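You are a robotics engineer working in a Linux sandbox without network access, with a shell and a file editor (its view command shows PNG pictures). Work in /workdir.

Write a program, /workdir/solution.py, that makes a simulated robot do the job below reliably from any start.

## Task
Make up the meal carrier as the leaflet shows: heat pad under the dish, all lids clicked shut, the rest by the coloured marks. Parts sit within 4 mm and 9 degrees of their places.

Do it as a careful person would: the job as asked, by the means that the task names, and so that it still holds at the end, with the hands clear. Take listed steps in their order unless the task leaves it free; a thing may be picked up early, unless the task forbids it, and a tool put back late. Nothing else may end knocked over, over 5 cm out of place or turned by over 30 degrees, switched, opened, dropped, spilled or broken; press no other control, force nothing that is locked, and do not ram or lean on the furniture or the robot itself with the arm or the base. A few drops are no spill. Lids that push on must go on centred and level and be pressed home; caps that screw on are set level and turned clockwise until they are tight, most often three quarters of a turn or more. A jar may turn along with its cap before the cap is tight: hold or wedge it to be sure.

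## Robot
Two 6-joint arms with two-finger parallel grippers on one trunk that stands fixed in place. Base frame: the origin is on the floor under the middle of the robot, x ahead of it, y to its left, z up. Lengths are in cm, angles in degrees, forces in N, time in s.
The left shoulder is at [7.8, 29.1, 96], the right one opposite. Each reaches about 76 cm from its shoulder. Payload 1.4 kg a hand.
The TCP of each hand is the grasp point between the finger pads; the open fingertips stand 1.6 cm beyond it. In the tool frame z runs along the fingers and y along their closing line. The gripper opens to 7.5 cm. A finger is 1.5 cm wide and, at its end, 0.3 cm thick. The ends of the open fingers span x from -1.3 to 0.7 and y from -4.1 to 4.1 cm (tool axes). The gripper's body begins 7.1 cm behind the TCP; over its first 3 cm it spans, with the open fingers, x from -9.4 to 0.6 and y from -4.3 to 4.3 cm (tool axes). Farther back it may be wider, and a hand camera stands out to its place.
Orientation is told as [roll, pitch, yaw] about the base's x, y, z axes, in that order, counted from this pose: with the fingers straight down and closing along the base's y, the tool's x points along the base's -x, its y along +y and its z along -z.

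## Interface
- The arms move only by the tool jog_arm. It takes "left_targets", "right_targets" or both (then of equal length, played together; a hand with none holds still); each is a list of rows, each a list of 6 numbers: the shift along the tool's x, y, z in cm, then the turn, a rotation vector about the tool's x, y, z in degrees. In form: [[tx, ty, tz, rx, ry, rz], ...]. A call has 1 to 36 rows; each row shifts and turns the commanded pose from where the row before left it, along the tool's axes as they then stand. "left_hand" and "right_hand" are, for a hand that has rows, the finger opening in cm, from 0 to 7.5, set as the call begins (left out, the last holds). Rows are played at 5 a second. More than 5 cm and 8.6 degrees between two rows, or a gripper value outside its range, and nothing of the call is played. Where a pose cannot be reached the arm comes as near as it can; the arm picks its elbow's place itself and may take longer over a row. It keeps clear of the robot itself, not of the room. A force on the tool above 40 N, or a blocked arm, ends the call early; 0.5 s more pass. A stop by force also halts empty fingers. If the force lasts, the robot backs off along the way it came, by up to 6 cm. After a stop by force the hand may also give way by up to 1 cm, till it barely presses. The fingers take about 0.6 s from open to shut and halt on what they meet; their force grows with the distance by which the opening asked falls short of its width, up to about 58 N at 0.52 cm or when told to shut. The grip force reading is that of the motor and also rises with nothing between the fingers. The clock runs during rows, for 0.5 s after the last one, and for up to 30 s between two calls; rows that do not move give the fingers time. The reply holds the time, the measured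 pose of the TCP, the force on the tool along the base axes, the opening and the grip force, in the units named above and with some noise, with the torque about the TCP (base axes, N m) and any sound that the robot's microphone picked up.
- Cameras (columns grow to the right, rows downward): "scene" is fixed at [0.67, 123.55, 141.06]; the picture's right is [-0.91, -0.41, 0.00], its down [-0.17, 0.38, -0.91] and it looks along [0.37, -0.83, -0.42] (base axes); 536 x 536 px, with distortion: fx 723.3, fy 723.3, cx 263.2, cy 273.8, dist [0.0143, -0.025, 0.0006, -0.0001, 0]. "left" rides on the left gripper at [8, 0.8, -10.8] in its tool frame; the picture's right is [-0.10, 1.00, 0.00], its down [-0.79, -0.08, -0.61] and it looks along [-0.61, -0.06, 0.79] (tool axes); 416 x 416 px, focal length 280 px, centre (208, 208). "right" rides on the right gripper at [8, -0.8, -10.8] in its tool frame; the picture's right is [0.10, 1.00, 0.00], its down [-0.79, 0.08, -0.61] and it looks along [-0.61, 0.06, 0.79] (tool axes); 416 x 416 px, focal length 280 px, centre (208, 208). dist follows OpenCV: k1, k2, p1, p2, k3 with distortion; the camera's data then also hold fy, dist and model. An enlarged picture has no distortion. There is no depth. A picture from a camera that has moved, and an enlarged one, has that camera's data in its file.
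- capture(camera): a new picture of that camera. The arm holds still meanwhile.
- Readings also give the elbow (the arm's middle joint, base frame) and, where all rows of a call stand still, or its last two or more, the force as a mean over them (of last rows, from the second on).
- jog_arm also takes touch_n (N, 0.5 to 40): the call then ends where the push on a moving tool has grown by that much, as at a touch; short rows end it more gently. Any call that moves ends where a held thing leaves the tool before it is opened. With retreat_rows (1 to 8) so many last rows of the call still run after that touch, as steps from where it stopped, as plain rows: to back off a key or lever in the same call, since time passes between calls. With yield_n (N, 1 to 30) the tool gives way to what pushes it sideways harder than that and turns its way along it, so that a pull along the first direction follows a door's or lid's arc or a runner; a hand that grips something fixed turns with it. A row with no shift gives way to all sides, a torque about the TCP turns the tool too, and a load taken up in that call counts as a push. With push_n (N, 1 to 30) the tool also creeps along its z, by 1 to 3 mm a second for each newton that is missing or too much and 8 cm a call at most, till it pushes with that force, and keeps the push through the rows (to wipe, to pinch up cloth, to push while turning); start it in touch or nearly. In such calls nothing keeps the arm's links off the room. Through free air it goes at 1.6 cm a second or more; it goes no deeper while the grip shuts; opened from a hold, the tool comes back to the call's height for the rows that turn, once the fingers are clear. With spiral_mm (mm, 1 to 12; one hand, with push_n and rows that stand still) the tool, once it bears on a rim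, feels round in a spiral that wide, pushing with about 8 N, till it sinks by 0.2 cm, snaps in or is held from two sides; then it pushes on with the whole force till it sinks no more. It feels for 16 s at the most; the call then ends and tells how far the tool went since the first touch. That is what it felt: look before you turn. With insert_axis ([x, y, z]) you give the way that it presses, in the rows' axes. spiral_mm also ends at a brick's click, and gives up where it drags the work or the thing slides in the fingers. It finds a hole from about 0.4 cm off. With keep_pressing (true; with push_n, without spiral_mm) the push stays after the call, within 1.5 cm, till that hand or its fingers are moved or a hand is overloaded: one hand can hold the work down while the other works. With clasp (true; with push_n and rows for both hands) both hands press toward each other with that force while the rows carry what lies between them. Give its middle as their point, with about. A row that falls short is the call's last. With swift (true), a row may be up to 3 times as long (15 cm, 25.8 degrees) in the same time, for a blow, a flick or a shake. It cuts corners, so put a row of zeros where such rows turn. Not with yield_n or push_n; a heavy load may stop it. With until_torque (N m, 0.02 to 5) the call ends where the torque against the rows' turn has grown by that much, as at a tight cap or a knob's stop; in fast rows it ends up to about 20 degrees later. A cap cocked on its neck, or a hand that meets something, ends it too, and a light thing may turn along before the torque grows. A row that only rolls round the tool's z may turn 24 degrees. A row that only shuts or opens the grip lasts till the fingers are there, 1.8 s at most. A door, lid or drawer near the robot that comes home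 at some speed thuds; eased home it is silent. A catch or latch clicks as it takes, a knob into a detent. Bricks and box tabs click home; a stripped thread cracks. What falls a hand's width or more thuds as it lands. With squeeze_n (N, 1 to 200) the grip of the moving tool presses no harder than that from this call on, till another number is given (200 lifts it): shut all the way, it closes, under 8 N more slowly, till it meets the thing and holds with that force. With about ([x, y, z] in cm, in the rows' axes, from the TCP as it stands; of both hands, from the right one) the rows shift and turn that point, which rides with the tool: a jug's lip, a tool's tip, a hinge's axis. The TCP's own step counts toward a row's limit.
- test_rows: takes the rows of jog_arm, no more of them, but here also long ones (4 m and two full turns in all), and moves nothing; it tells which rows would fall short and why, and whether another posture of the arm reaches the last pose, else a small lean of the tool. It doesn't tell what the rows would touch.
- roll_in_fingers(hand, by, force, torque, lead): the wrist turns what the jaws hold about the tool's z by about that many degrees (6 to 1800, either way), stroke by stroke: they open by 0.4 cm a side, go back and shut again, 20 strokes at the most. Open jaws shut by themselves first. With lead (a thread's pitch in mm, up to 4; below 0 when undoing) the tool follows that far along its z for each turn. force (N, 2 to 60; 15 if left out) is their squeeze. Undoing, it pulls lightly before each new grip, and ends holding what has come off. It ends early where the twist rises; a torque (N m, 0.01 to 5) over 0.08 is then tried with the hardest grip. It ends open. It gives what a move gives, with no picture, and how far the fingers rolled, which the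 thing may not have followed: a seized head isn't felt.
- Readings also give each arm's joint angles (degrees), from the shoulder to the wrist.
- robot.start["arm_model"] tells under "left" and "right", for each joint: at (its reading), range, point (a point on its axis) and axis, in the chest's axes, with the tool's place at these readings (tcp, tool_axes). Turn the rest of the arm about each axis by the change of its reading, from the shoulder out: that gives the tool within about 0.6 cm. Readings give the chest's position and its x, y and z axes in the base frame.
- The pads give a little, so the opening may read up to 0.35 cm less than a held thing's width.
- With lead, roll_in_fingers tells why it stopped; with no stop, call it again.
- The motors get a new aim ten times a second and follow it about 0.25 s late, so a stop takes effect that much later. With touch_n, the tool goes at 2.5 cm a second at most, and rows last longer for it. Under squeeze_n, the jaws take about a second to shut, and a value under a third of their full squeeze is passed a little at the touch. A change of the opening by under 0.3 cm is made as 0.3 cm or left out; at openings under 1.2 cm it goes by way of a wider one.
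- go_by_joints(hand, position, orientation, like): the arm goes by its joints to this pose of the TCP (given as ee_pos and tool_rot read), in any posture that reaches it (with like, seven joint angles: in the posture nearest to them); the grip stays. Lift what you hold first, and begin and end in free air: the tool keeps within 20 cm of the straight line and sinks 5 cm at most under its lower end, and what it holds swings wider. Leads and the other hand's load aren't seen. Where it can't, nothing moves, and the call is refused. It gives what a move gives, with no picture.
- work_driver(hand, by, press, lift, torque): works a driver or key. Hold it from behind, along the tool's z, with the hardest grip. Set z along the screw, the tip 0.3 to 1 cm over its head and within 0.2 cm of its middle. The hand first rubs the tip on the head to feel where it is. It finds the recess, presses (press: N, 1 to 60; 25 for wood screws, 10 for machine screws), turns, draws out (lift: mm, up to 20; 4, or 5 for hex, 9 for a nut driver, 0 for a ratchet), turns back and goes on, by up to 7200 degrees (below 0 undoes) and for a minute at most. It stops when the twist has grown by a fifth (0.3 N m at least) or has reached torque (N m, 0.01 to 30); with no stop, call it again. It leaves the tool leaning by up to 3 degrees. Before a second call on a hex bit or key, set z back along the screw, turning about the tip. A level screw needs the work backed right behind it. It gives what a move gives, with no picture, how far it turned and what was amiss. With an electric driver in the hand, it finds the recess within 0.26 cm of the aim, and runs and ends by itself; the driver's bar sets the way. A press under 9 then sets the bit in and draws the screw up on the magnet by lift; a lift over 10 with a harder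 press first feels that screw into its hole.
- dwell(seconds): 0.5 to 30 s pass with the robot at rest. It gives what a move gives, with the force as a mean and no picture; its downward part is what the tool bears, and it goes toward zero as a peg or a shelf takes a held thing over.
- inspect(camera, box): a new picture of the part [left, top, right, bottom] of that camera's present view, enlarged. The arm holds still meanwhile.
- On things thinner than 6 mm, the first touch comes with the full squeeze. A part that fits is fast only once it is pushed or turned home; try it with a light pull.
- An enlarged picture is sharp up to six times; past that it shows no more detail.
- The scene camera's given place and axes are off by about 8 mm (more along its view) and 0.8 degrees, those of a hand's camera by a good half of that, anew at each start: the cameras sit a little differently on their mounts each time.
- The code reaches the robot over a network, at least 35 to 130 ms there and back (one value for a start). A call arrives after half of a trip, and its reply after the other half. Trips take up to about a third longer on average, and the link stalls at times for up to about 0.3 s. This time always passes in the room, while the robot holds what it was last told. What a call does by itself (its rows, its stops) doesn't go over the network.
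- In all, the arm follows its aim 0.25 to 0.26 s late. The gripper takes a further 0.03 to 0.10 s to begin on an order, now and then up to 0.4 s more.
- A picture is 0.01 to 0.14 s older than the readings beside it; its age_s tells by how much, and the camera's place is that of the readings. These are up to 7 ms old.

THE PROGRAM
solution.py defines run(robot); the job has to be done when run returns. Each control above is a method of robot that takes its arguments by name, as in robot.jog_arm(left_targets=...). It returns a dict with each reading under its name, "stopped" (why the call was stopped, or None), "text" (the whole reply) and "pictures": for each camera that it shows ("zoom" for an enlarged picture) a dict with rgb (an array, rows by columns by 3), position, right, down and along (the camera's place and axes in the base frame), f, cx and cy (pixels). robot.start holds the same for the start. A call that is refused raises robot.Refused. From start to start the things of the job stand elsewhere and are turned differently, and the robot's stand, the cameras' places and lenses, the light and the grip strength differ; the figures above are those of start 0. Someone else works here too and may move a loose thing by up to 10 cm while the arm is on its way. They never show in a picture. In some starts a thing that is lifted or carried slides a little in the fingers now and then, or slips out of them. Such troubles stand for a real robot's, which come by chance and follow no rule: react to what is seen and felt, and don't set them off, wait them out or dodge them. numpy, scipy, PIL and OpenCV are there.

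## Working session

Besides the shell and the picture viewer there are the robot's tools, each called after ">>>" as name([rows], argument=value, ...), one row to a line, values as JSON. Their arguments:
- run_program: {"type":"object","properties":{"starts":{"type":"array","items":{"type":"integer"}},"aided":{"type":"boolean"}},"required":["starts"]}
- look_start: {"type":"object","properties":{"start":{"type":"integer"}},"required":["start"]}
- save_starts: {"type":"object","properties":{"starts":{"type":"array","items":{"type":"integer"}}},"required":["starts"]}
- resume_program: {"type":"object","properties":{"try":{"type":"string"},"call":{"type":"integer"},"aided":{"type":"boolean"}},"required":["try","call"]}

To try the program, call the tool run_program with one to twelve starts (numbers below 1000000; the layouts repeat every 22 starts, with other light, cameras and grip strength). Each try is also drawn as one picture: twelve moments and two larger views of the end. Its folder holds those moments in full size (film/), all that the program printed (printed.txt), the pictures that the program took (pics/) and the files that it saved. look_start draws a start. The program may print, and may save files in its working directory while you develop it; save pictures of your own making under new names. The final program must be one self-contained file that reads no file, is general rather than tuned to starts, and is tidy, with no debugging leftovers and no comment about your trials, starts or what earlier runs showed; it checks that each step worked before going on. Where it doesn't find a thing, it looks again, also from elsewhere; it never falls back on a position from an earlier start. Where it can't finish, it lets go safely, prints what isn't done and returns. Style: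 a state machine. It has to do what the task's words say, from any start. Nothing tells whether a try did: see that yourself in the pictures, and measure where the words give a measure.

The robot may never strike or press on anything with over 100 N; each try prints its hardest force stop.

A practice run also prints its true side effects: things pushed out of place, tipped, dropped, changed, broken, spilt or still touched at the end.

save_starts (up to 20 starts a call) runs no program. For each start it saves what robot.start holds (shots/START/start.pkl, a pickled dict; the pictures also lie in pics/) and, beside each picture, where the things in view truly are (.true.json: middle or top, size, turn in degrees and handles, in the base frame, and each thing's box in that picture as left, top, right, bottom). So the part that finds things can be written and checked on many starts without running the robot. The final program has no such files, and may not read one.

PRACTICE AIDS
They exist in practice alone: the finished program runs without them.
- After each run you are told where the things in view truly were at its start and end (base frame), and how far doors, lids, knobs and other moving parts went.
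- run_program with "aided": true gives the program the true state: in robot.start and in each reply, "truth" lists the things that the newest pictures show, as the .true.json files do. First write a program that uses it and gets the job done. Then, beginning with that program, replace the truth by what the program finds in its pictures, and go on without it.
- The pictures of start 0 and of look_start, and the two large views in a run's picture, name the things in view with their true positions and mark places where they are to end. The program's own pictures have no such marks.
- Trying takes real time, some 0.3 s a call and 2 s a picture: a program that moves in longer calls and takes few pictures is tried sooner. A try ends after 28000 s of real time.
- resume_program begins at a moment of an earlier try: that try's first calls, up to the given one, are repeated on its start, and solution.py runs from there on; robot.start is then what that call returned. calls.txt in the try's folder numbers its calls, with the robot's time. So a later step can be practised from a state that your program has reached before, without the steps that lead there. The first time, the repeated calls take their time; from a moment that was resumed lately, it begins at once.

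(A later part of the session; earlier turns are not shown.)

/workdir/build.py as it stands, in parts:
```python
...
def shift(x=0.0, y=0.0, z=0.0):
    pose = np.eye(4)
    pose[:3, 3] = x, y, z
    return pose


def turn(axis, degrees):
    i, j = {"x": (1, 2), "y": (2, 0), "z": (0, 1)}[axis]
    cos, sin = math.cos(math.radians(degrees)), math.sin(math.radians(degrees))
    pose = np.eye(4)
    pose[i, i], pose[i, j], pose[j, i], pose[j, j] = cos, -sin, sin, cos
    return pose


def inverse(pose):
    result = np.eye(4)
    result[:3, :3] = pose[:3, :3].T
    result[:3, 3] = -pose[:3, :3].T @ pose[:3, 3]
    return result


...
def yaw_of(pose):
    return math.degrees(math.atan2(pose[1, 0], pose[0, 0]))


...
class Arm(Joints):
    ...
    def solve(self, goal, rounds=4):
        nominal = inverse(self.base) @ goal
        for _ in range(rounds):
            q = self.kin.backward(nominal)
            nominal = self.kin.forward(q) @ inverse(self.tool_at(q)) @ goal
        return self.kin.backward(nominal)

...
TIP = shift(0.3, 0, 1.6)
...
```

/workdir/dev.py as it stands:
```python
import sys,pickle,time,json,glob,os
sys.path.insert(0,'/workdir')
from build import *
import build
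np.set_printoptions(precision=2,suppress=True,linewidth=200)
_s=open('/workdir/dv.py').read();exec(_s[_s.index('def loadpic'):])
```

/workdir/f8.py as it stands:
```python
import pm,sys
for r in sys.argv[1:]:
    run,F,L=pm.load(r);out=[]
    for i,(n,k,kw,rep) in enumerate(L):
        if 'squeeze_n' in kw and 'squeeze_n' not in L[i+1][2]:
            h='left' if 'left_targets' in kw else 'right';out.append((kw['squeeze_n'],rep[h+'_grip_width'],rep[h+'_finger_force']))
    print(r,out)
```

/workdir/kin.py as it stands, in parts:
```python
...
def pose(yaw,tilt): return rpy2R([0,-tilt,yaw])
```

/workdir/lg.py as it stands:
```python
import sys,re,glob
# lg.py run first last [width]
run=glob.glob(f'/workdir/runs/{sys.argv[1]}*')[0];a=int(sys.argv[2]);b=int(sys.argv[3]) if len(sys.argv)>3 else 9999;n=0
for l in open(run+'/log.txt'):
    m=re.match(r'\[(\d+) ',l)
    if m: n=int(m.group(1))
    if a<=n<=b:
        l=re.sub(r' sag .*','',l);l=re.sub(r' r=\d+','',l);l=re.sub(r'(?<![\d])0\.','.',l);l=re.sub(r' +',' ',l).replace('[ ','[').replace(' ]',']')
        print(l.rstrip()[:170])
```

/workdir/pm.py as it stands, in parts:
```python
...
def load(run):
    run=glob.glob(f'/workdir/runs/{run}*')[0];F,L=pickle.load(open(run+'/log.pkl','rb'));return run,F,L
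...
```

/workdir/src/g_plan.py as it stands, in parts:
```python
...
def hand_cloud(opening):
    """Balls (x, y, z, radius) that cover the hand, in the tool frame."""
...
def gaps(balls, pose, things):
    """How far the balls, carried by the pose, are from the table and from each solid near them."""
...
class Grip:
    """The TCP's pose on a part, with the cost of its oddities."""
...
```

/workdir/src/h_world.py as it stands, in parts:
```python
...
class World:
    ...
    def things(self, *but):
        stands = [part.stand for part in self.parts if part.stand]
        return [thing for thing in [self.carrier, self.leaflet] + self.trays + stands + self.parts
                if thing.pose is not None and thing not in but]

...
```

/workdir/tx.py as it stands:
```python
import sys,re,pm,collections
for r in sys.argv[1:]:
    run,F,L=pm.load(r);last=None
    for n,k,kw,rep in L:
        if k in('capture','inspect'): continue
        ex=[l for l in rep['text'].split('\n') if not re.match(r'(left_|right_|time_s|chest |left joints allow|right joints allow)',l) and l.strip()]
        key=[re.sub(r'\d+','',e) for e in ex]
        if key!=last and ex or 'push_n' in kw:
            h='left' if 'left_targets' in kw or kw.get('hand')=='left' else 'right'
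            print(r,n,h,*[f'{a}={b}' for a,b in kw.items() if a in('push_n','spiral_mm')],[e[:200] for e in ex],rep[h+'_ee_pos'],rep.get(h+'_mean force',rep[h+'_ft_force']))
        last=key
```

```bash
cd /workdir; python3 lg.py 024_start1 290 | grep -v "fit@.*carrier" | cut -c1-150 | tail -45; echo; python3 lg.py 024_start0 0 | grep -v "fit@.*carrier" | cut -c1-150 | tail
```

```text
[336 t=640] put_back snap lid
 creep from [-1.48 -4.97 1.6] to [-1.49 -4.98 1.6] z 3.55 F [-2. 3. 1.]
[338 t=641] let_go snap lid
 rise 2.10 -> [-.02 -.01 .01] F [-2. 4. 3.] w 7.36
[340 t=644] lost snap lid
[340 t=644] find snap lid
== snap lid try 2 right cost 1.71 tilt 45 twist 0 depth .8
[348 t=650] approach snap lid
 fit@350 snap lid 82/120 d [-.02 -.02 -.01 .01 . -1.76] at [-8.75 -46.64 -2.39] lean 15.6
== snap lid try 3 right cost 1.74 tilt 45 twist 0 depth .8
[351 t=655] approach snap lid
 fit@354 snap lid 85/120 d [-.04 -.04 -.01 .01 . 4.33] at [-8.8 -46.68 -2.39] lean 15.6
== snap lid try 4 right cost 1.70 tilt 45 twist 0 depth .8
[355 t=658] approach snap lid
 fit@358 snap lid 91/120 d [-. -.06 -.01 .01 -. 1.18] at [-8.8 -46.75 -2.4] lean 15.6
== snap lid try 5 right cost 1.69 tilt 45 twist 0 depth .8
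[359 t=662] approach snap lid
 fit@362 snap lid 87/120 d [-.04 .07 -.01 -. -. -4.] at [-8.84 -46.67 -2.41] lean 15.6
== snap lid try 6 right cost 1.74 tilt 45 twist 0 depth .8
[363 t=666] approach snap lid
 fit@366 snap lid 98/120 d [.03 .15 -.02 .01 . -3.19] at [-8.81 -46.52 -2.42] lean 15.6
== snap lid try 7 right cost 1.78 tilt 45 twist 0 depth .8
[367 t=672] approach snap lid
Traceback (most recent call last):
 File "/workdir/harness.py", line 94, in go
 try: state=state()
 ~~~~~^^
 File "/workdir/build.py", line 1578, in approach
 arm.follow(route(arm, above, self.world.things()), grip=grip.opening)
 ~~~~~~~~~~^^^^^^^^^^^^^^^^^^^^^^^^^^^^^^^^^^^^^^^^^^^^^^^^^^^^^^^^^^^
 File "/workdir/build.py", line 892, in follow
 self.play(commands + [last] * 2 + [self.relaxed(path[-1], last)], **options)
 ~~~~~~~~~^^^^^^^^^^^^^^^^^^^^^^^^^^^^^^^^^^^^^^^^^^^^^^^^^^^^^^^^^^^^^^^^^^^
 File "/workdir/build.py", line 837, in play
 reply = self.robot.jog_arm(**{self.hand + "_targets": [row for row, _ in batch]}, **options)
 File "/workdir/harness.py", line 11, in g
 s.n+=1;rep=f(**kw);s.t=rep.get('time_s',s.t)
 ~^^^^^^
Refused: row 1 steps farther than a row can; nothing moved
END 368 671.8 644 tries 11111211700000000000 not done 12

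[0 t=0] survey
UNFINISHED the heat pad is out of reach
END 63 110.5 142 tries 10000000000000000000 not done 20
```

```bash
cd /workdir; python3 lg.py 024_start3 300 520 | grep -v "fit@.*carrier" | grep -v "^\[.*\(grasp\|carry\|lift\|release\)" | cut -c1-125
```

```text
 fit@307 snap lid 56/81 d [-.02 -.01 .1 .04 -.16 .21] at [-10.79 -41.57 -.38] lean 1.1
[308 t=600] aim snap lid
 fit@309 snap lid 126/165 d [.22 .07 -.07 .17 -4.12 .39] at [8.76 -2.88 2.77] lean 3.3
 fit@309 custard pot 13/20 d [.09 .05 . -.01 . .07] at [8.85 -2.8 -2.27] lean .2
 settle 10 calls [.08 .08 -.03] -> [-.03 -.05 -.22 -.87 2.83 2.3]
[320 t=615] insert snap lid
 creep from [.02 .04 .78] to [.16 -.01 .56] z 2.24 F [-13. -8. .]
 creep from [.16 -.01 .56] to [.18 .04 .58] z 2.26 F [7. 4. 4.]
[323 t=621] press snap lid
 ! 324 None ['heard: snap']
 rise 2.70 -> [.24 .16 3.08] F [. 1. -.] w 6.76
[326 t=629] check snap lid
 fit@327 snap lid 201/236 d [-.13 -.07 .09 -.36 -.24 -.32] at [8.72 -2.87 2.07] lean .6
== snap lid try 1 left cost 2.16 tilt 45 twist 0 depth .8
[329 t=635] approach snap lid
 fit@331 snap lid 105/120 d [-.1 -.2 .15 -.39 -.15 -6.71] at [-10.83 -33.22 -3.04] lean .4
 settle 0 calls [.05 -.1 .07] -> [.04 -.09 .07 -.23 -.09 -.14]
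 fit@336 snap lid 64/80 d [-.24 .14 .15 -1.14 .49 .58] at [-11.26 -32.82 -1.5] lean 1.0
[337 t=657] aim snap lid
 fit@338 snap lid 100/141 d [.26 .07 -.09 .87 -.03 .07] at [8.86 5.31 4.44] lean .9
 fit@338 pea pot 101/137 d [.01 -.01 -. -.02 -.04 .21] at [8.9 5.16 -2.26] lean .1
 settle 2 calls [.03 -.14 -1.7] -> [-.01 -.02 -.54 .03 .16 -.48]
[341 t=661] insert snap lid
 creep from [. .06 .8] to [.11 .02 .76] z 2.61 F [-3. . -.]
[345 t=668] back_out snap lid
 rise 1.32 -> [-.05 .05 1.26] F [. . -1.] w 5.68
[347 t=673] aim snap lid
 fit@348 snap lid 112/146 d [.04 .01 -.02 -.5 1.38 .23] at [8.94 5.22 4.54] lean 1.2
 fit@348 pea pot 110/143 d [.04 .05 . -.01 .05 .2] at [8.93 5.21 -2.26] lean .1
 settle 2 calls [-.02 . -1.8] -> [. .04 -.59 .01 .14 -.53]
[351 t=677] insert snap lid
 creep from [-.05 -.06 .8] to [. -.08 .26] z 2.15 F [-. . -1.]
 creep from [. -.08 .46] to [.06 -.11 .41] z 2.10 F [2. -. 1.]
[356 t=686] press snap lid
 ! 357 None ['heard: snap']
 rise 2.70 -> [-.27 .08 2.19] F [-2. 2. -1.] w 6.79
[359 t=694] check snap lid
 fit@360 snap lid 169/201 d [-.02 . .09 -.35 -.39 -.1] at [8.9 5.23 2.08] lean .6
== snap lid try 1 left cost 1.48 tilt 35 twist 0 depth .8
[361 t=694] approach snap lid
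 fit@363 snap lid 110/120 d [.04 -.16 .1 -.35 -.18 -9.77] at [-10.68 -24.85 -3.08] lean .3
 settle 0 calls [.08 -.01 -.02] -> [.09 -.02 -.02 -.02 -.27 .2]
 fit@368 snap lid 78/83 d [-.05 .07 -.03 -.41 -.01 .08] at [-10.91 -24.73 -.93] lean .2
[369 t=716] aim snap lid
 fit@370 snap lid 120/144 d [.06 -.01 -.03 -.37 -.38 .3] at [8.87 13.62 4.58] lean .8
 fit@370 soup pot 92/139 d [-. -.03 -. .06 .11 .11] at [8.83 13.41 -2.24] lean .2
 settle 1 calls [-.04 -.2 -1.83] -> [-.02 .05 -.51 .07 .24 -.16]
[372 t=718] insert snap lid
 creep from [-.04 -.09 .8] to [.14 -.08 .36] z 2.12 F [-1. 1. -2.]
 creep from [.14 -.08 .41] to [.19 -.07 .39] z 2.10 F [-2. 1. .]
[375 t=724] press snap lid
 ! 376 None ['heard: snap']
 rise 2.70 -> [-.05 -.02 2.78] F [2. . -1.] w 6.76
[378 t=732] check snap lid
 fit@379 snap lid 220/240 d [.14 -. .07 -.32 -.42 -.51] at [8.96 13.42 2.08] lean .7
== straw try 1 right cost .51 tilt 45 twist 0 depth 9.1
[381 t=737] approach straw
 fit@383 straw 155/198 d [.03 -.15 -. -.15 -.01 -1.15] at [13.35 -42.17 -3.15] lean .2
 settle 7 calls [-.14 .2 -.46] -> [.02 -.06 -.06 -.19 -.21 -.3]
 creep from [.01 . -.8] to [-.04 -.02 -.65] z -3.00 F [4. -1. -.]
 creep from [-.04 -.02 -1.45] to [-.07 .07 -.98] z -2.52 F [-. -1. -2.]
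 creep from [-.07 .07 -1.78] to [-.08 .04 -.89] z -1.64 F [3. -1. -1.]
 creep from [-.08 .04 -1.69] to [-.12 .04 -1.] z -.94 F [3. -. -1.]
 fit@399 straw 171/215 d [. -. .08 .07 -.84 -.02] at [12.98 -41.98 1.78] lean .3
[400 t=776] aim straw
 fit@401 straw 338/450 d [.09 .03 -.11 -.47 .76 .13] at [9.06 -12.38 9.26] lean .2
 fit@401 cup lid 133/165 d [-.02 .04 .01 -.07 .06 .09] at [8.75 -12.37 4.66] lean .1
 settle 4 calls [-.3 . -2.28] -> [.02 -. -.5 -.06 .03 -.12]
[406 t=785] insert straw
 creep from [-.07 -.01 .8] to [.02 .02 .31] z 6.15 F [4. 1. 2.]
 creep from [.02 .02 .8] to [.01 -.02 -.05] z 5.30 F [-8. -4. -4.]
 creep from [.01 -.02 1.6] to [.02 .1 .2] z 3.90 F [-3. -1. -2.]
 creep from [.02 .1 1.6] to [.05 .02 .06] z 2.36 F [-3. -2. -1.]
 creep from [.05 .02 1.6] to [-.06 -.03 -.03] z .73 F [3. . 1.]
 creep from [-.06 -.03 1.6] to [-.11 -.06 -.03] z -.91 F [-2. -2. .]
 creep from [-.11 -.06 1.54] to [.1 .02 .34] z -2.10 F [1. -. 1.]
 rise 5.10 -> [.04 .04 4.19] F [1. . -.] w 1.68
[416 t=807] check straw
 fit@417 straw 138/166 d [.04 -.01 .07 .02 .17 -.02] at [8.8 -12.39 -2.07] lean .1
== jam try 1 right cost 1.71 tilt 30 twist 0 depth .8
[418 t=807] approach jam
 fit@420 jam 58/74 d [-.13 .3 .02 -.01 -.04 -.06] at [11.8 -23.71 -3.22] lean .0
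 settle 0 calls [-.07 .1 -.12] -> [-.03 .1 -.12 .21 -.05 .36]
 fit@425 jam 39/50 d [.06 .1 -.16 .49 -.13 -.03] at [11.64 -23.84 -1.52] lean .6
[426 t=826] aim jam
 fit@427 jam 107/132 d [-.2 -.12 .13 -.36 1.23 -.08] at [-4.23 -8.4 2.03] lean 1.3
 settle 2 calls [.43 .2 -2.03] -> [-.02 .03 -.54 -.15 .09 -.49]
[430 t=830] insert jam
 creep from [-.02 -.06 .8] to [.1 .14 .22] z -.74 F [-. -1. -1.]
 rise 2.70 -> [-.03 -.01 2.71] F [-. -1. -2.] w 4.49
[434 t=838] check jam
 fit@435 jam 121/147 d [.05 .04 .03 -.13 -.07 .07] at [-3.75 -8.16 -.77] lean .1
== butter try 1 right cost 1.66 tilt 30 twist 0 depth .8
[436 t=838] approach butter
 fit@438 butter 81/97 d [.02 -. .02 .05 -.05 -1.4] at [5.11 -24.03 -3.19] lean .2
 settle 0 calls [.02 .01 -.03] -> [.03 .01 -.03 .12 .03 -.18]
 fit@443 butter 58/66 d [.1 .13 -.04 .74 1.18 -.3] at [5.14 -23.92 -.83] lean 1.4
[444 t=856] aim butter
 fit@445 butter 100/127 d [-.03 -.08 .04 -.82 -.55 .47] at [1.58 -8.36 1.79] lean .7
 settle 5 calls [.22 .16 -1.79] -> [-.03 .03 -.4 .06 -.12 -.51]
[451 t=864] insert butter
 creep from [-.03 -.05 .74] to [.19 .11 .35] z -.75 F [-. . -1.]
 rise 2.70 -> [.11 .06 2.77] F [3. 2. -1.] w 4.49
[455 t=871] check butter
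 fit@456 butter 124/140 d [.09 .13 .03 .04 -.04 -.07] at [1.89 -8.07 -.77] lean .1
== roll try 1 left cost 1.79 tilt 30 twist 0 depth 1.2
[458 t=877] approach roll
 fit@460 roll 70/89 d [-.11 .1 -.02 .01 .09 .4] at [9.8 40.35 -3.29] lean .0
 settle 0 calls [.1 -.06 .11] -> [.06 -.07 .11 . -.3 -.19]
[463 t=888] let_go roll
 rise 5.00 -> [.01 .02 4.8] F [6. 1. .] w 6.73
[465 t=893] lost roll
[465 t=893] find roll
== roll try 2 left cost 1.80 tilt 30 twist 0 depth 1.2
[471 t=903] approach roll
 fit@473 roll 69/89 d [-.12 .03 . .01 .09 .24] at [9.86 40.39 -3.31] lean .1
 settle 0 calls [.07 .03 -.12] -> [.11 .04 -.12 .02 .1 .05]
[477 t=914] let_go roll
 rise 5.00 -> [.16 .02 5.17] F [4. 1. -.] w 6.73
[479 t=918] lost roll
[479 t=918] find roll
== roll try 3 left cost 1.80 tilt 30 twist 0 depth 1.2
[485 t=928] approach roll
 fit@487 roll 73/89 d [-.06 .01 .03 .01 .08 .55] at [9.91 40.33 -3.28] lean .1
 settle 1 calls [.17 .02 .14] -> [-.03 .06 .05 .23 .15 .16]
[491 t=940] let_go roll
 rise 5.00 -> [-.01 -.03 4.69] F [9. 4. .] w 6.73
[493 t=944] lost roll
[493 t=944] find roll
== roll try 4 left cost 1.80 tilt 30 twist 0 depth 1.2
[499 t=954] approach roll
 fit@501 roll 69/89 d [-.09 .02 -.01 .02 .12 -.5] at [9.89 40.25 -3.31] lean .1
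 settle 0 calls [-.09 .06 -.14] -> [-.05 .07 -.14 . .22 .29]
[504 t=964] let_go roll
 rise 5.00 -> [-.38 -.16 3.91] F [-9. -3. -3.] w 6.7
[506 t=968] lost roll
[506 t=968] find roll
== roll try 5 left cost 1.80 tilt 30 twist 0 depth 1.2
[512 t=979] approach roll
 fit@514 roll 65/89 d [-.1 -. .02 .02 .11 -.22] at [9.89 40.16 -3.3] lean .1
 settle 1 calls [-.04 .08 -.41] -> [-.05 .01 .12 -.08 -. .46]
[519 t=992] let_go roll
 rise 5.00 -> [-.46 -.16 3.9] F [4. 1. -1.] w 6.67
```

```bash
cd /workdir; python3 f8.py 024_start3 024_start2; python3 - <<'E'
import pm
run,F,L=pm.load('024_start3')
for n,k,kw,rep in L:
    if 461<=n<=464: print(n,{a:b for a,b in kw.items() if 'targets' not in a},rep['left_grip_width'],rep['left_finger_force'],rep['time_s'])
E
python3 lg.py 024_start1 300 338 | cut -c1-150; python3 tx.py 024_start1 024_start2 024_start3 | cut -c1-220 | tail -40
```

```text
024_start3 [(35, 4.93, 32.4), (40, 0.29, 32.5), (40, 1.33, 34.9), (14, 4.9, 14.1), (14, 4.76, 11.0), (14, 4.81, 8.9), (14, 4.76, 11.0), (14, 4.84, 8.2), (14, 4.84, 9.3), (30, 5.71, 26.9), (30, 5.68, 26.6), (30, 5.68, 26.7), (30, 5.68, 25.5), (8, 0.67, 35.9), (10, 3.39, 9.1), (10, 3.39, 9.0), (4, 4.15, 5.1), (4, 4.23, 3.9), (4, 4.23, 4.2), (4, 4.21, 4.6), (4, 4.15, 5.2), (4, 4.26, 4.0), (4, 4.12, 5.2), (4, 4.18, 4.0)]
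024_start2 [(35, 5.02, 30.2), (40, 0.27, 45.9), (40, 1.33, 37.4), (14, 4.95, 13.0), (14, 4.76, 12.6), (14, 4.83, 9.2), (14, 4.79, 8.5), (14, 4.85, 7.7), (30, 5.53, 26.5), (30, 5.66, 26.9), (30, 5.7, 27.4), (30, 5.66, 27.9), (30, 5.7, 27.8), (8, 0.73, 9.5), (10, 3.42, 7.4), (10, 3.42, 8.3), (4, 4.18, 4.8), (4, 4.39, 2.7), (4, 4.18, 4.3), (4, 4.15, 4.7), (4, 4.23, 3.8), (4, 4.15, 4.1), (25, 1.67, 22.8), (20, 2.12, 18.7), (20, 2.11, 20.3), (30, 0.0, 31.5), (30, 1.96, 29.4)]
461 {} 6.76 0.1 885.3
462 {'squeeze_n': 4, 'left_hand': 0.0} 4.18 6.7 887.7
463 {'squeeze_n': 4, 'left_hand': 0.0} 4.15 5.1 888.5
464 {'left_hand': 6.7} 6.73 0.0 890.1
[300 t=586] insert cup lid
 creep from [-.02 .04 .8] to [.09 .03 .36] z 4.92 F [-4. -2. -.]
 creep from [.09 .03 .58] to [.28 .17 .39] z 4.73 F [1. -. 1.]
 creep from [.28 .17 .39] to [.25 .14 .42] z 4.76 F [2. 2. 2.]
[306 t=598] press cup lid
 ! 307 None ['heard: snap']
[307 t=602] release cup lid
 rise 3.93 -> [-.06 -.12 3.28] F [-1. -. -1.] w 6.66
[309 t=606] check cup lid
 fit@310 cup lid 254/321 d [.08 .02 .02 -.04 .02 .28] at [8.88 -12.41 4.66] lean .1
== snap lid try 1 left cost 2.07 tilt 40 twist 0 depth .8
[312 t=612] approach snap lid
 fit@314 snap lid 105/120 d [.01 -.27 .35 -.46 -.22 2.29] at [-10.69 -41.58 -2.9] lean .5
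[314 t=619] grasp snap lid
 settle 0 calls [.09 -.09 .11] -> [.07 -.06 .11 .13 -.23 -.25]
[317 t=625] lift snap lid
 fit@319 snap lid 65/80 d [-.12 .18 .1 -.2 -.04 .] at [-10.95 -41.3 -1.17] lean .1
[319 t=628] carry snap lid
[320 t=629] aim snap lid
 fit@321 snap lid 70/139 d [.05 -.05 -.03 .04 -.33 -.34] at [-10.87 -41.41 -1.05] lean .3
[322 t=629] back_out snap lid
 rise 5.02 -> [-.38 -5.75 6.73] F [-4. 8. 3.] w 5.66
[323 t=631] carry snap lid
[325 t=633] aim snap lid
 fit@326 snap lid 70/140 d [-.04 .03 .01 .19 .51 .01] at [-12.54 -46.61 3.51] lean 4.4
[327 t=633] back_out snap lid
 rise .50 -> [.33 .15 .07] F [-1. 4. 2.] w 5.66
[328 t=634] carry snap lid
[329 t=635] aim snap lid
 fit@330 snap lid 72/139 d [.01 -.02 -. -.01 -.19 -.01] at [-12.52 -46.64 3.51] lean 4.5
[331 t=635] back_out snap lid
 rise .50 -> [.33 .16 .07] F [-3. 4. 2.] w 5.66
[332 t=637] carry snap lid
[333 t=638] aim snap lid
 fit@334 snap lid 74/140 d [.04 -.04 -.02 -.12 -.01 .07] at [-12.48 -46.69 3.5] lean 4.6
[335 t=638] back_out snap lid
 rise .50 -> [.3 .13 .06] F [-2. 3. 2.] w 5.66
[336 t=640] put_back snap lid
 creep from [-1.48 -4.97 1.6] to [-1.49 -4.98 1.6] z 3.55 F [-2. 3. 1.]
[338 t=641] let_go snap lid
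 rise 2.10 -> [-.02 -.01 .01] F [-2. 4. 3.] w 7.36
024_start1 142 left ['heard: snap'] [47.94, 25.76, 85.65] [-6.6, 0.5, -3.3]
024_start1 307 right ['heard: snap'] [56.06, 3.56, 87.09] [0.8, 1.0, 0.0]
024_start1 320 left ['left hand out of reach, approached as far as the arm can: row 2 (row 2: the arm would meet the other arm; short by 0.6 cm and 0.0 degrees)'] [35.6, -26.32, 81.55] [0.8, 1.8, -4.7]
024_start1 323 left ['left hand out of reach, approached as far as the arm can: row 1 (row 1: the arm is stretched; short by 1.6 cm and 0.0 degrees)'] [38.03, -30.91, 89.18] [-3.5, 8.2, 2.6]
024_start1 325 left ['left hand out of reach, approached as far as the arm can: row 1 (row 1: the arm would meet the other arm; short by 2.4 cm and 3.0 degrees)'] [37.6, -30.26, 87.18] [-2.2, 4.2, 2.0]
024_start1 328 left ['left hand out of reach, approached as far as the arm can: row 1 (row 1: the arm is stretched; short by 4.5 cm and 4.0 degrees)'] [37.6, -30.27, 87.19] [-1.1, 4.0, 2.3]
024_start1 329 left ['left hand out of reach, approached as far as the arm can: row 1 (row 1: the arm would meet the other arm; short by 2.0 cm and 3.0 degrees)'] [37.6, -30.27, 87.19] [-1.9, 4.0, 1.5]
024_start1 332 left ['left hand out of reach, approached as far as the arm can: row 1 (row 1: the arm is stretched; short by 4.6 cm and 4.0 degrees)'] [37.6, -30.28, 87.19] [-2.6, 4.0, 1.8]
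024_start1 333 left ['left hand out of reach, approached as far as the arm can: row 1 (row 1: the arm would meet the other arm; short by 1.8 cm and 3.0 degrees)'] [37.6, -30.28, 87.19] [-2.2, 4.3, 2.5]
024_start1 336 left ['left hand out of reach, approached as far as the arm can: row 1 (row 1: the arm is stretched; short by 4.6 cm and 4.0 degrees)'] [37.6, -30.29, 87.19] [-2.0, 3.4, 2.0]
024_start1 340 left ['left hand out of reach, approached as far as the arm can: row 1 (row 1: the arm would meet the other arm; short by 3.9 cm and 3.0 degrees)'] [37.5, -30.31, 86.62] [-2.3, 3.7, 2.6]
024_start1 341 left ['left hand out of reach, approached as far as the arm can: row 1 (row 1: the arm is stretched; short by 1.4 cm and 2.0 degrees)'] [37.52, -30.35, 86.41] [-1.8, 4.5, 3.7]
024_start1 342 right ['right hand out of reach, approached as far as the arm can: row 1 (row 1: the arm would meet the other arm; short by 1.0 cm and 1.0 degrees)'] [26.33, -31.21, 103.09] [-2.6, 0.2, -1.0]
024_start1 346 right ['right hand out of reach, approached as far as the arm can: row 4 (row 4: joint 4 at its end (1 is at the shoulder); short by 0.8 cm and 2.0 degrees)'] [25.56, -36.81, 108.09] [2.2, 3.0, -4.5]
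024_start1 364 right ['right hand out of reach, approached as far as the arm can: row 2 (row 2: joint 4 at its end (1 is at the shoulder); short by 0.6 cm and 4.0 degrees)'] [26.77, -34.13, 110.95] [2.8, -2.4, -1.6]
024_start2 126 left ['heard: snap'] [47.47, 19.05, 85.21] [-1.2, 1.8, -2.1]
024_start2 273 right ['heard: snap'] [56.85, -4.44, 85.34] [0.0, 1.2, 0.8]
024_start2 297 right ['heard: snap'] [56.57, 5.16, 83.16] [-1.0, -0.5, -1.2]
024_start2 310 left ['left hand out of reach, approached as far as the arm can: row 5 (row 5: the arm would meet the other arm; short by 1.4 cm and 0.0 degrees)'] [37.33, -23.37, 85.17] [-1.5, 1.9, -5.4]
024_start2 313 left ['left hand out of reach, approached as far as the arm can: row 1 (row 1: the arm is stretched; short by 1.5 cm and 0.0 degrees)'] [39.67, -25.64, 90.96] [-5.3, 8.2, 0.0]
024_start2 314 left ['left hand out of reach, approached as far as the arm can: row 1 (row 1: the arm would meet the other arm; short by 3.6 cm and 3.0 degrees)'] [39.2, -25.44, 90.14] [-4.4, 8.0, 0.5]
024_start2 317 left ['left hand out of reach, approached as far as the arm can: row 1 (row 1: the arm is stretched; short by 4.4 cm and 4.0 degrees)'] [39.16, -25.33, 90.15] [-3.8, 6.7, 1.0]
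024_start2 318 left ['left hand out of reach, approached as far as the arm can: row 1 (row 1: the arm would meet the other arm; short by 1.3 cm and 2.0 degrees)'] [39.15, -25.33, 90.16] [-3.6, 6.8, 0.7]
024_start2 321 left ['left hand out of reach, approached as far as the arm can: row 1 (row 1: the arm is stretched; short by 4.5 cm and 4.0 degrees)'] [39.15, -25.34, 90.16] [-3.5, 5.6, 0.7]
024_start2 322 left ['left hand out of reach, approached as far as the arm can: row 1 (row 1: the arm would meet the other arm; short by 1.4 cm and 2.0 degrees)'] [39.15, -25.35, 90.16] [-4.5, 6.5, 0.6]
024_start2 325 left ['left hand out of reach, approached as far as the arm can: row 1 (row 1: the arm is stretched; short by 4.1 cm and 4.0 degrees)'] [39.15, -25.36, 90.16] [-2.1, 5.6, 1.0]
024_start2 326 left ['left hand out of reach, approached as far as the arm can: row 1 (row 1: the arm would meet the other arm; short by 1.5 cm and 3.0 degrees)'] [39.14, -25.36, 90.16] [-2.0, 6.3, 0.4]
024_start2 327 left ['left hand out of reach, approached as far as the arm can: row 1 (row 1: the arm is stretched; short by 4.1 cm and 0.0 degrees)'] [39.14, -25.37, 90.16] [-3.5, 6.5, 0.5]
024_start2 328 left ['left hand out of reach, approached as far as the arm can: row 1 (row 1: the arm is stretched; short by 0.7 cm and 1.0 degrees)', 'heard: thud'] [39.33, -25.37, 89.6] [-3.2, 6.1, 1.3]
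024_start2 329 left ['left hand out of reach, approached as far as the arm can: row 1 (row 1: the arm would meet the other arm; short by 2.3 cm and 2.0 degrees)'] [39.11, -25.55, 89.72] [0.0, 1.9, 1.8]
024_start2 406 left ['heard: snap'] [56.63, 14.78, 83.33] [5.7, -2.3, 0.6]
024_start2 450 left ['heard: snap'] [56.85, 22.59, 82.21] [12.3, -2.6, -2.0]
024_start3 119 left ['heard: snap'] [51.0, 15.33, 85.35] [-7.9, 4.0, -2.9]
024_start3 292 right ['heard: snap'] [59.79, -7.47, 86.34] [-5.4, -1.9, -1.9]
024_start3 324 right ['heard: snap'] [59.6, 2.42, 83.81] [-0.4, -0.1, 1.1]
024_start3 357 left ['heard: snap'] [59.69, 10.2, 83.74] [-2.2, 1.6, -1.0]
024_start3 376 left ['heard: snap'] [60.37, 18.55, 83.91] [-3.8, 0.4, -1.5]
```

```bash
cd /workdir; grep -n "^==" runs/024_start2/log.txt | cut -c1-75 | tr '\n' ';'; python3 lg.py 024_start2 725 830 | grep -v "fit@.*carrier" | grep -v "^\[.*\(grasp\|carry\|lift\|release\)" | cut -c1-125 | tail -70
```

```text
5:== heat pad try 1 left cost 8.60 tilt 30 twist 25 depth 3.0 sag [-0.06  0;23:== dish try 1 left cost 0.41 tilt 20 twist 0 depth 1.4 sag [ 0.06 -0.26 ;41:== dish lid try 1 left cost 1.57 tilt 10 twist 0 depth 0.7 sag [ 0.04 -0;62:== cup try 1 right cost 0.24 tilt 35 twist 0 depth 2.6 sag [ 0.15  0.35 ;80:== custard pot try 1 left cost 0.65 tilt 35 twist 0 depth 2.2 sag [ 0.15;100:== pea pot try 1 right cost 0.12 tilt 20 twist 0 depth 0.0 sag [ 0.26  ;117:== pea pot try 2 left cost 0.51 tilt 25 twist 0 depth 2.2 sag [-0.13  0;138:== soup pot try 1 left cost 2.98 tilt 45 twist 0 depth 2.2 sag [-0.17 -;159:== cup lid try 1 right cost 1.59 tilt 35 twist 0 depth 0.8 sag [ 0.08  ;180:== snap lid try 1 right cost 2.69 tilt 40 twist 0 depth 0.8 sag [ 0.08 ;203:== snap lid try 1 left cost 1.93 tilt 40 twist 0 depth 0.8 sag [-0.19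  ;238:== snap lid try 2 left cost 2.04 tilt 45 twist 0 depth 0.8 sag [ 1.65  ;241:== snap lid try 3 left cost 1.51 tilt 45 twist 0 depth 0.8 sag [ 0.48 -;244:== snap lid try 4 left cost 1.28 tilt 45 twist 0 depth 0.8 sag [ 0.15 -;285:== snap lid try 1 left cost 1.64 tilt 25 twist 0 depth 0.8 sag [ 0.06 -;308:== straw try 1 right cost 0.51 tilt 45 twist 0 depth 9.1 sag [ 0.03  0.;338:== jam try 1 right cost 1.56 tilt 30 twist 0 depth 0.8 sag [ 0.12  0.04;356:== butter try 1 right cost 1.57 tilt 25 twist 0 depth 0.8 sag [ 0.11  0;374:== roll try 1 left cost 1.79 tilt 25 twist 0 depth 1.2 sag [ 0.88 -2.63;383:== roll try 2 left cost 1.82 tilt 25 twist 0 depth 1.2 sag [ 0.9   2.41;401:== roll try 3 left cost 3.31 tilt 20 twist 0 depth 1.2 sag [ 0.67 -1.62;410:== roll try 4 left cost 4.86 tilt 15 twist 0 depth 1.2 sag [ 0.92 -1.72;419:== roll try 5 left cost 4.70 tilt 15 twist 0 depth 1.2 sag [ 0.88 -1.68;428:== roll try 6 left cost 4.72 tilt 15 twist 0 depth 1.2 sag [ 0.93 -2.17;437:== roll try 7 left cost 4.23 tilt 10 twist 0 depth 1.2 sag [ 1.03 -2.3 ;440:== peg try 1 right cost 1.10 tilt 30 twist 0 depth 1.6 sag [-0.02  1.11;463:== pepper try 1 right cost 0.55 tilt 30 twist 0 depth 1.6 sag [ 0.1   0;482:== salt try 1 right cost 0.65 tilt 30 twist 0 depth 1.6 sag [-0.02  0.7;501:== spoon try 1 left cost 1.61 tilt 15 twist 0 depth 0.8 sag [ 1.78 -2.1;511:== spoon try 2 left cost 1.90 tilt 15 twist 0 depth 0.8 sag [ 1.61  0.6;514:== spoon try 3 left cost 6.28 tilt 30 twist 0 depth 0.8 sag [ 1.38  0.0;521:== spoon try 4 left cost 2.39 tilt 15 twist 0 depth 0.8 sag [ 2.01  1.0;526:== spoon try 5 left cost 3.22 tilt 15 twist 0 depth 0.8 sag [ 1.8   1.5;545:== spoon try 6 right cost 1.72 tilt 15 twist 0 depth 0.8 sag [-0.07  1.;[726 t=1381] check pepper
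 fit@727 pepper 102/128 d [.08 .07 -.01 .02 .05 -.11] at [-.72 -14.73 -1.61] lean .1
== salt try 1 right cost .65 tilt 30 twist 0 depth 1.6
[728 t=1381] approach salt
 fit@730 salt 63/82 d [.12 -.21 -.01 -.02 .01 9.63] at [9.08 -28.43 -3.21] lean .0
 settle 0 calls [.07 -.08 -.01] -> [.07 -.07 -.01 -.08 -.33 -.08]
 fit@735 salt 47/50 d [.28 .08 -.03 .56 -1.8 .03] at [9.26 -28.3 -.91] lean 1.6
[736 t=1398] aim salt
 fit@737 salt 46/72 d [-.13 -.01 .07 -.02 .19 .] at [2.71 -14.75 1.72] lean .2
 settle 4 calls [.29 -.05 -1.72] -> [-. .05 -.42 .14 .29 .2]
[742 t=1405] insert salt
 creep from [-.01 -.1 .8] to [-.01 -.04 -.02] z -.95 F [-3. -1. -1.]
 creep from [-.01 -.04 .8] to [.16 .06 .2] z -1.54 F [-3. -2. -.]
 rise 4.00 -> [-.05 -.08 3.87] F [4. 4. .] w 3.09
[749 t=1418] check salt
 fit@750 salt 91/123 d [.1 .05 -. -.01 .09 .02] at [3.1 -14.75 -1.6] lean .1
 fit@750 salt 101/123 d [-.11 -.04 -.06 -.45 .7 .14] at [3.05 -14.78 -1.61] lean .8
== spoon try 1 left cost 1.61 tilt 15 twist 0 depth .8
[752 t=1424] approach spoon
 fit@754 spoon 84/84 d [-.16 .03 .02 .01 -.02 .39] at [-5.7 37.61 -3.1] lean .0
 settle 12 calls [.77 .89 -1.11] -> [-.6 -.45 -.86 -1.15 1.68 -.13]
[769 t=1462] let_go spoon
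 rise 3.00 -> [-4.02 -2.07 .4] F [2. -1. 3.] w 4.15
[771 t=1466] lost spoon
[771 t=1466] find spoon
== spoon try 2 left cost 1.90 tilt 15 twist 0 depth .8
[777 t=1477] approach spoon
 fit@779 spoon 36/58 d [1.44 .99 .02 -.01 -.02 2.52] at [-6.69 39.61 -3.08] lean .1
== spoon try 3 left cost 6.28 tilt 30 twist 0 depth .8
[779 t=1481] approach spoon
 fit@781 spoon 38/84 d [.74 -.12 -.01 .01 . -.6] at [-5.95 39.49 -3.08] lean .1
[781 t=1485] lost spoon
[781 t=1485] find spoon
== spoon try 4 left cost 2.39 tilt 15 twist 0 depth .8
[793 t=1510] approach spoon
 fit@795 spoon 38/81 d [-.25 -.46 . . -. -.42] at [-7.63 40.1 -3.03] lean .0
[795 t=1514] lost spoon
[795 t=1514] find spoon
== spoon try 5 left cost 3.22 tilt 15 twist 0 depth .8
[801 t=1525] approach spoon
 fit@803 spoon 40/70 d [.56 .04 . -.01 .01 .82] at [-6.87 40.86 -3.02] lean 20.5
 settle 12 calls [-.36 -.43 .01] -> [-.39 -.18 -.01 .36 -.34 -2.82]
 fit@820 spoon 43/61 d [-.49 .35 -1.52 -1.41 7.39 5.86] at [-7.1 41.54 -1.51] lean 20.7
[822 t=1567] aim spoon
 fit@823 spoon 56/117 d [-.09 .16 .16 -1.94 2.1 -.29] at [-9.89 -7.65 -.73] lean 4.3
 settle 12 calls [.19 -1.15 .73] -> [.01 .06 -.76 .56 .74 .38]
```

```bash
cd /workdir; python3 - <<'E'
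import cv2,pickle,numpy as np,glob
ims=[]
for s in (1,4,2,0):
    f=glob.glob(f'shots/{s}/pics/*scene.png')[0];ims.append(cv2.imread(f))
for s in range(22):
    try: d=pickle.load(open(f'shots/{s}/start.pkl','rb'));print(s,d['left_ee_pos'],d['right_ee_pos'],d['right_elbow'])
    except Exception as e: pass
cv2.imwrite('pics/m.png',np.hstack(ims[:3]))
E
python3 tx.py 020_start1 | head -5 | cut -c1-250; ls runs/024_start1/film
```

```text
0 [29.21, 16.14, 101.09] [27.45, -44.52, 98.25] [10.11, -32.31, 122.3]
1 [29.25, 26.74, 98.48] [29.56, -39.77, 98.18] [11.0, -31.82, 122.21]
2 [28.63, 17.01, 98.53] [28.07, -43.34, 98.27] [10.41, -32.2, 122.19]
3 [29.08, 17.01, 98.51] [27.01, -44.65, 98.24] [10.01, -32.29, 122.29]
4 [30.88, 30.05, 98.41] [29.67, -39.9, 98.11] [11.1, -31.8, 122.21]
5 [28.8, 17.66, 101.34] [27.93, -43.09, 98.13] [10.39, -32.11, 122.21]
6 [29.44, 15.47, 98.69] [26.95, -44.95, 98.33] [10.21, -32.4, 122.21]
7 [29.5, 16.63, 98.59] [28.11, -43.25, 98.09] [10.4, -32.19, 122.21]
8 [29.56, 16.11, 102.3] [27.2, -44.9, 102.34] [10.3, -32.51, 122.21]
9 [31.9, 23.67, 98.48] [28.25, -43.16, 98.24] [10.7, -32.3, 122.2]
10 [29.37, 15.67, 98.55] [27.39, -45.0, 98.2] [10.3, -32.5, 122.21]
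11 [33.69, 20.63, 98.54] [28.14, -43.07, 98.1] [10.4, -32.1, 122.19]
12 [24.93, 11.0, 102.75] [26.97, -44.82, 98.15] [10.1, -32.3, 122.29]
13 [29.17, 16.01, 98.52] [28.2, -42.8, 98.42] [10.39, -32.09, 122.2]
14 [33.74, 20.4, 98.56] [27.38, -44.6, 100.37] [10.22, -32.4, 122.19]
15 [28.92, 16.65, 98.61] [27.99, -43.12, 98.08] [10.39, -32.21, 122.22]
16 [29.07, 16.87, 98.62] [27.26, -45.0, 98.28] [10.31, -32.51, 122.21]
17 [33.2, 21.58, 98.48] [28.25, -43.34, 98.08] [10.41, -32.21, 122.2]
18 [30.9, 11.92, 98.79] [27.03, -44.83, 98.24] [9.99, -32.28, 122.3]
19 [30.91, 12.73, 98.68] [27.13, -44.83, 98.15] [10.11, -32.31, 122.29]
20 [31.11, 12.31, 98.52] [26.8, -44.74, 98.1] [10.0, -32.31, 122.3]
21 [29.65, 15.27, 98.52] [26.97, -44.84, 98.27] [10.3, -32.5, 122.21]
020_start1 75 left ['the right forearm leant on something, up to 4 N'] [60.65, 45.65, 79.98] [-17.5, -0.6, 0.0]
020_start1 104 left ['the right forearm leant on something, up to 4 N'] [39.12, 38.71, 81.31] [2.2, 1.6, -2.1]
020_start1 111 left ['the right forearm leant on something, up to 5 N'] [47.21, 19.84, 86.19] [1.3, 0.5, -4.3]
020_start1 128 left ['the right forearm leant on something, up to 4 N'] [50.77, 43.97, 83.03] [1.8, 0.2, 0.1]
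020_start1 136 left ['the right forearm leant on something, up to 5 N'] [48.28, 28.17, 89.11] [13.6, -1.0, -0.6]
00_0s.png
01_27s.png
02_58s.png
03_85s.png
04_110s.png
05_166s.png
06_226s.png
07_286s.png
08_360s.png
09_446s.png
10_564s.png
11_673s.png
```

View /workdir/pics/m.png

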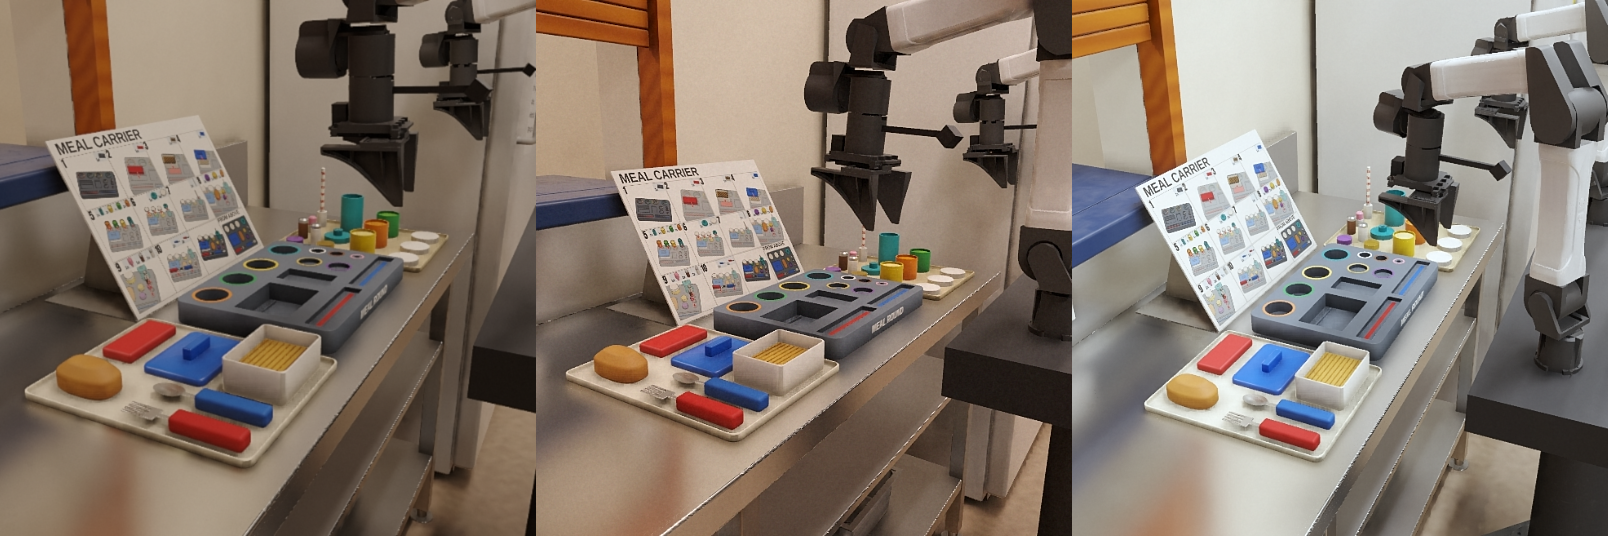

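```bash
cd /workdir; ls runs/024_start0/*.pkl | grep ck; cat > p2.py <<'E'
from dev import *
import harness
for run,ck in(('024_start0',63),('024_start3',None),('024_start2',None)):
    if ck is None: ck=min(int(f.split('ck')[-1][:-4]) for f in glob.glob(f'runs/{run}/ck*.pkl'))
    job,name=pickle.load(open(f'runs/{run}/ck{ck}.pkl','rb'));w=job.world;arm=w.arms[0];p=w.parts[0];hold=p.holds[0]
    print(run,p.pose[:3,3],yaw_of(p.pose),w.parts[2].pose[:3,3],'shoulder',(arm.base@arm.kin.shoulder)[:3,3])
    R=[]
    for like in (0,180):
      for tilt in range(20,61,5):
        for twist in range(-40,41,5):
          for slide in (0,2.5,3.5):
            for lean in (-8,0,8):
              g=Grip(hold,90,tilt,twist,slide);tool=p.pose@turn('z',like)@g.pose@TIP@turn('x',lean)@inverse(TIP);q=arm.solve(tool,2);q2=arm.solve(shift(z=3)@tool,2)
              b=min(q[2],q2[2])-arm.kin.straight;lim=min(np.min(q-arm.kin.low),np.min(arm.kin.high-q))
              if b>8 and lim>2: R.append((abs(twist),abs(lean),like,tilt,twist,slide,lean,round(b,1),round(lim),round(gaps(hand_cloud(round(g.opening,1)),tool,w.things()).min(),2)))
    for l in (0,8):
        for r in sorted(x for x in R if x[1]==l)[:7]: print(r[2:])
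E
python3 p2.py; python3 lg.py 024_start3 55 90 | grep -v carrier | cut -c1-140
```

```text
runs/024_start0/ck63.pkl
024_start0 [12.41 29.38 -3.18] 2.9598491897852233 [ 2.95 29.08 -3.12] shoulder [-44.88  24.73  17.16]
(0, 55, 20, 2.5, 0, np.float64(9.0), 26, np.float64(-3.08))
(0, 55, 20, 3.5, 0, np.float64(14.6), 30, np.float64(-2.81))
(0, 60, 20, 2.5, 0, np.float64(19.4), 32, np.float64(-2.98))
(0, 60, 20, 3.5, 0, np.float64(23.1), 32, np.float64(-2.6))
(0, 45, 25, 2.5, 0, np.float64(11.2), 29, np.float64(-0.94))
(0, 45, 25, 3.5, 0, np.float64(14.3), 31, np.float64(-0.94))
(0, 50, 25, 0, 0, np.float64(16.2), 32, np.float64(-2.35))
(0, 45, 10, 3.5, 8, np.float64(8.8), 27, np.float64(-1.13))
(0, 50, 10, 2.5, 8, np.float64(12.1), 29, np.float64(-2.42))
(0, 50, 10, 3.5, 8, np.float64(16.1), 32, np.float64(-2.51))
(0, 55, 10, 2.5, 8, np.float64(17.0), 32, np.float64(-2.33))
(0, 55, 10, 3.5, 8, np.float64(20.6), 35, np.float64(-3.11))
(0, 60, 10, 2.5, 8, np.float64(20.5), 31, np.float64(-2.59))
(0, 60, 10, 3.5, 8, np.float64(24.2), 32, np.float64(-2.75))
024_start3 [11.74 27.85 -3.26] -0.02796485068532455 [ 2.3  28.07 -3.18] shoulder [-46.51  24.3   16.08]
(0, 55, 15, 2.5, 0, np.float64(8.5), 26, np.float64(-1.96))
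(0, 55, 15, 3.5, 0, np.float64(14.6), 30, np.float64(-2.53))
(0, 60, 15, 2.5, 0, np.float64(16.2), 29, np.float64(-2.54))
(0, 60, 15, 3.5, 0, np.float64(20.9), 29, np.float64(-2.54))
(0, 45, 20, 0, 0, np.float64(10.2), 29, np.float64(-1.01))
(0, 45, 20, 2.5, 0, np.float64(18.9), 35, np.float64(-1.0))
(0, 45, 20, 3.5, 0, np.float64(21.0), 37, np.float64(-1.0))
(0, 40, 5, 2.5, 8, np.float64(9.0), 28, np.float64(-0.05))
(0, 40, 5, 3.5, 8, np.float64(12.1), 30, np.float64(-0.05))
(0, 45, 5, 2.5, 8, np.float64(13.0), 30, np.float64(-1.19))
(0, 45, 5, 3.5, 8, np.float64(16.1), 32, np.float64(-1.19))
(0, 50, 5, 2.5, 8, np.float64(15.2), 31, np.float64(-1.08))
(0, 50, 5, 3.5, 8, np.float64(18.7), 34, np.float64(-1.81))
(0, 55, 5, 2.5, 8, np.float64(16.4), 32, np.float64(-1.78))
024_start2 [11.79 27.88 -3.3 ] -0.05842226735855078 [ 2.3  28.1  -3.18] shoulder [-41.54  20.7   17.12]
(0, 40, 10, 0, 0, np.float64(13.9), 22, np.float64(0.0))
(0, 40, 10, 2.5, 0, np.float64(17.6), 25, np.float64(0.01))
(0, 40, 10, 3.5, 0, np.float64(18.4), 27, np.float64(0.02))
(0, 45, 10, 0, 0, np.float64(18.9), 24, np.float64(-1.06))
(0, 45, 10, 2.5, 0, np.float64(23.1), 29, np.float64(-0.82))
(0, 45, 10, 3.5, 0, np.float64(24.2), 30, np.float64(-1.05))
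(0, 50, 10, 0, 0, np.float64(22.0), 26, np.float64(-1.73))
(0, 20, 0, 0, 8, np.float64(25.3), 28, np.float64(-0.17))
(0, 20, 0, 2.5, 8, np.float64(23.1), 28, np.float64(-0.18))
(0, 20, 0, 3.5, 8, np.float64(21.8), 28, np.float64(-0.18))
(0, 25, 0, 0, 8, np.float64(27.3), 29, np.float64(-0.19))
(0, 25, 0, 2.5, 8, np.float64(26.3), 30, np.float64(-0.19))
(0, 25, 0, 3.5, 8, np.float64(25.6), 30, np.float64(-0.2))
(0, 30, 0, 0, 8, np.float64(28.7), 30, np.float64(-0.19))
[63 t=114] approach heat pad
 fit@65 heat pad 95/95 d [-.03 -.15 .08 .02 -.06 -.21] at [11.71 27.7 -3.17] lean .2
[65 t=139] grasp heat pad
 settle 0 calls [-.09 -.07 -.13] -> [-.05 -.08 -.13 -.2 -.03 .12]
[68 t=144] lift heat pad
 fit@70 heat pad 74/78 d [.48 1.01 -.04 .85 1.58 .73] at [10.54 28.96 -1.9] lean 3.5
[70 t=146] carry heat pad
[72 t=157] aim heat pad
 fit@73 heat pad 155/161 d [.01 . -.01 -.02 .32 .02] at [-.67 10.32 2.06] lean .7
 settle 1 calls [-.33 -.02 -2.06] -> [.05 -.06 -.51 -.16 -.09 -.27]
 settle 1 calls [-.13 -.03 -3.11] -> [.02 -.02 -.39 -.05 . -.23]
[76 t=162] insert heat pad
[77 t=164] release heat pad
 rise 2.90 -> [-.1 .04 2.61] F [3. . .] w 5.92
[79 t=168] check heat pad
 fit@80 heat pad 116/118 d [-.09 -.03 -.01 -.12 -.02 .3] at [-1.09 10.27 -3.01] lean .1
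== dish try 1 left cost .41 tilt 20 twist 0 depth 1.4
[81 t=168] approach dish
 fit@83 dish 147/172 d [-.03 .04 .06 .08 -.11 .26] at [-9. 28.07 -3.14] lean .3
[83 t=174] grasp dish
 settle 1 calls [.28 .05 .1] -> [-.11 -.05 .04 -.29 .28 -.2]
[87 t=181] lift dish
 fit@89 dish 100/117 d [.06 .04 -.1 .98 -.22 .5] at [-9.74 28.46 -1.27] lean 2.2
[89 t=183] carry dish
[90 t=188] aim dish
 fit@91 dish 215/262 d [.03 -.02 -.05 -.05 -.05 -.1] at [-1.38 10.65 1.2] lean 1.6
 settle 3 calls [.38 -.35 -1.2] -> [. -.04 -.32 .04 -.46 -.16]
```

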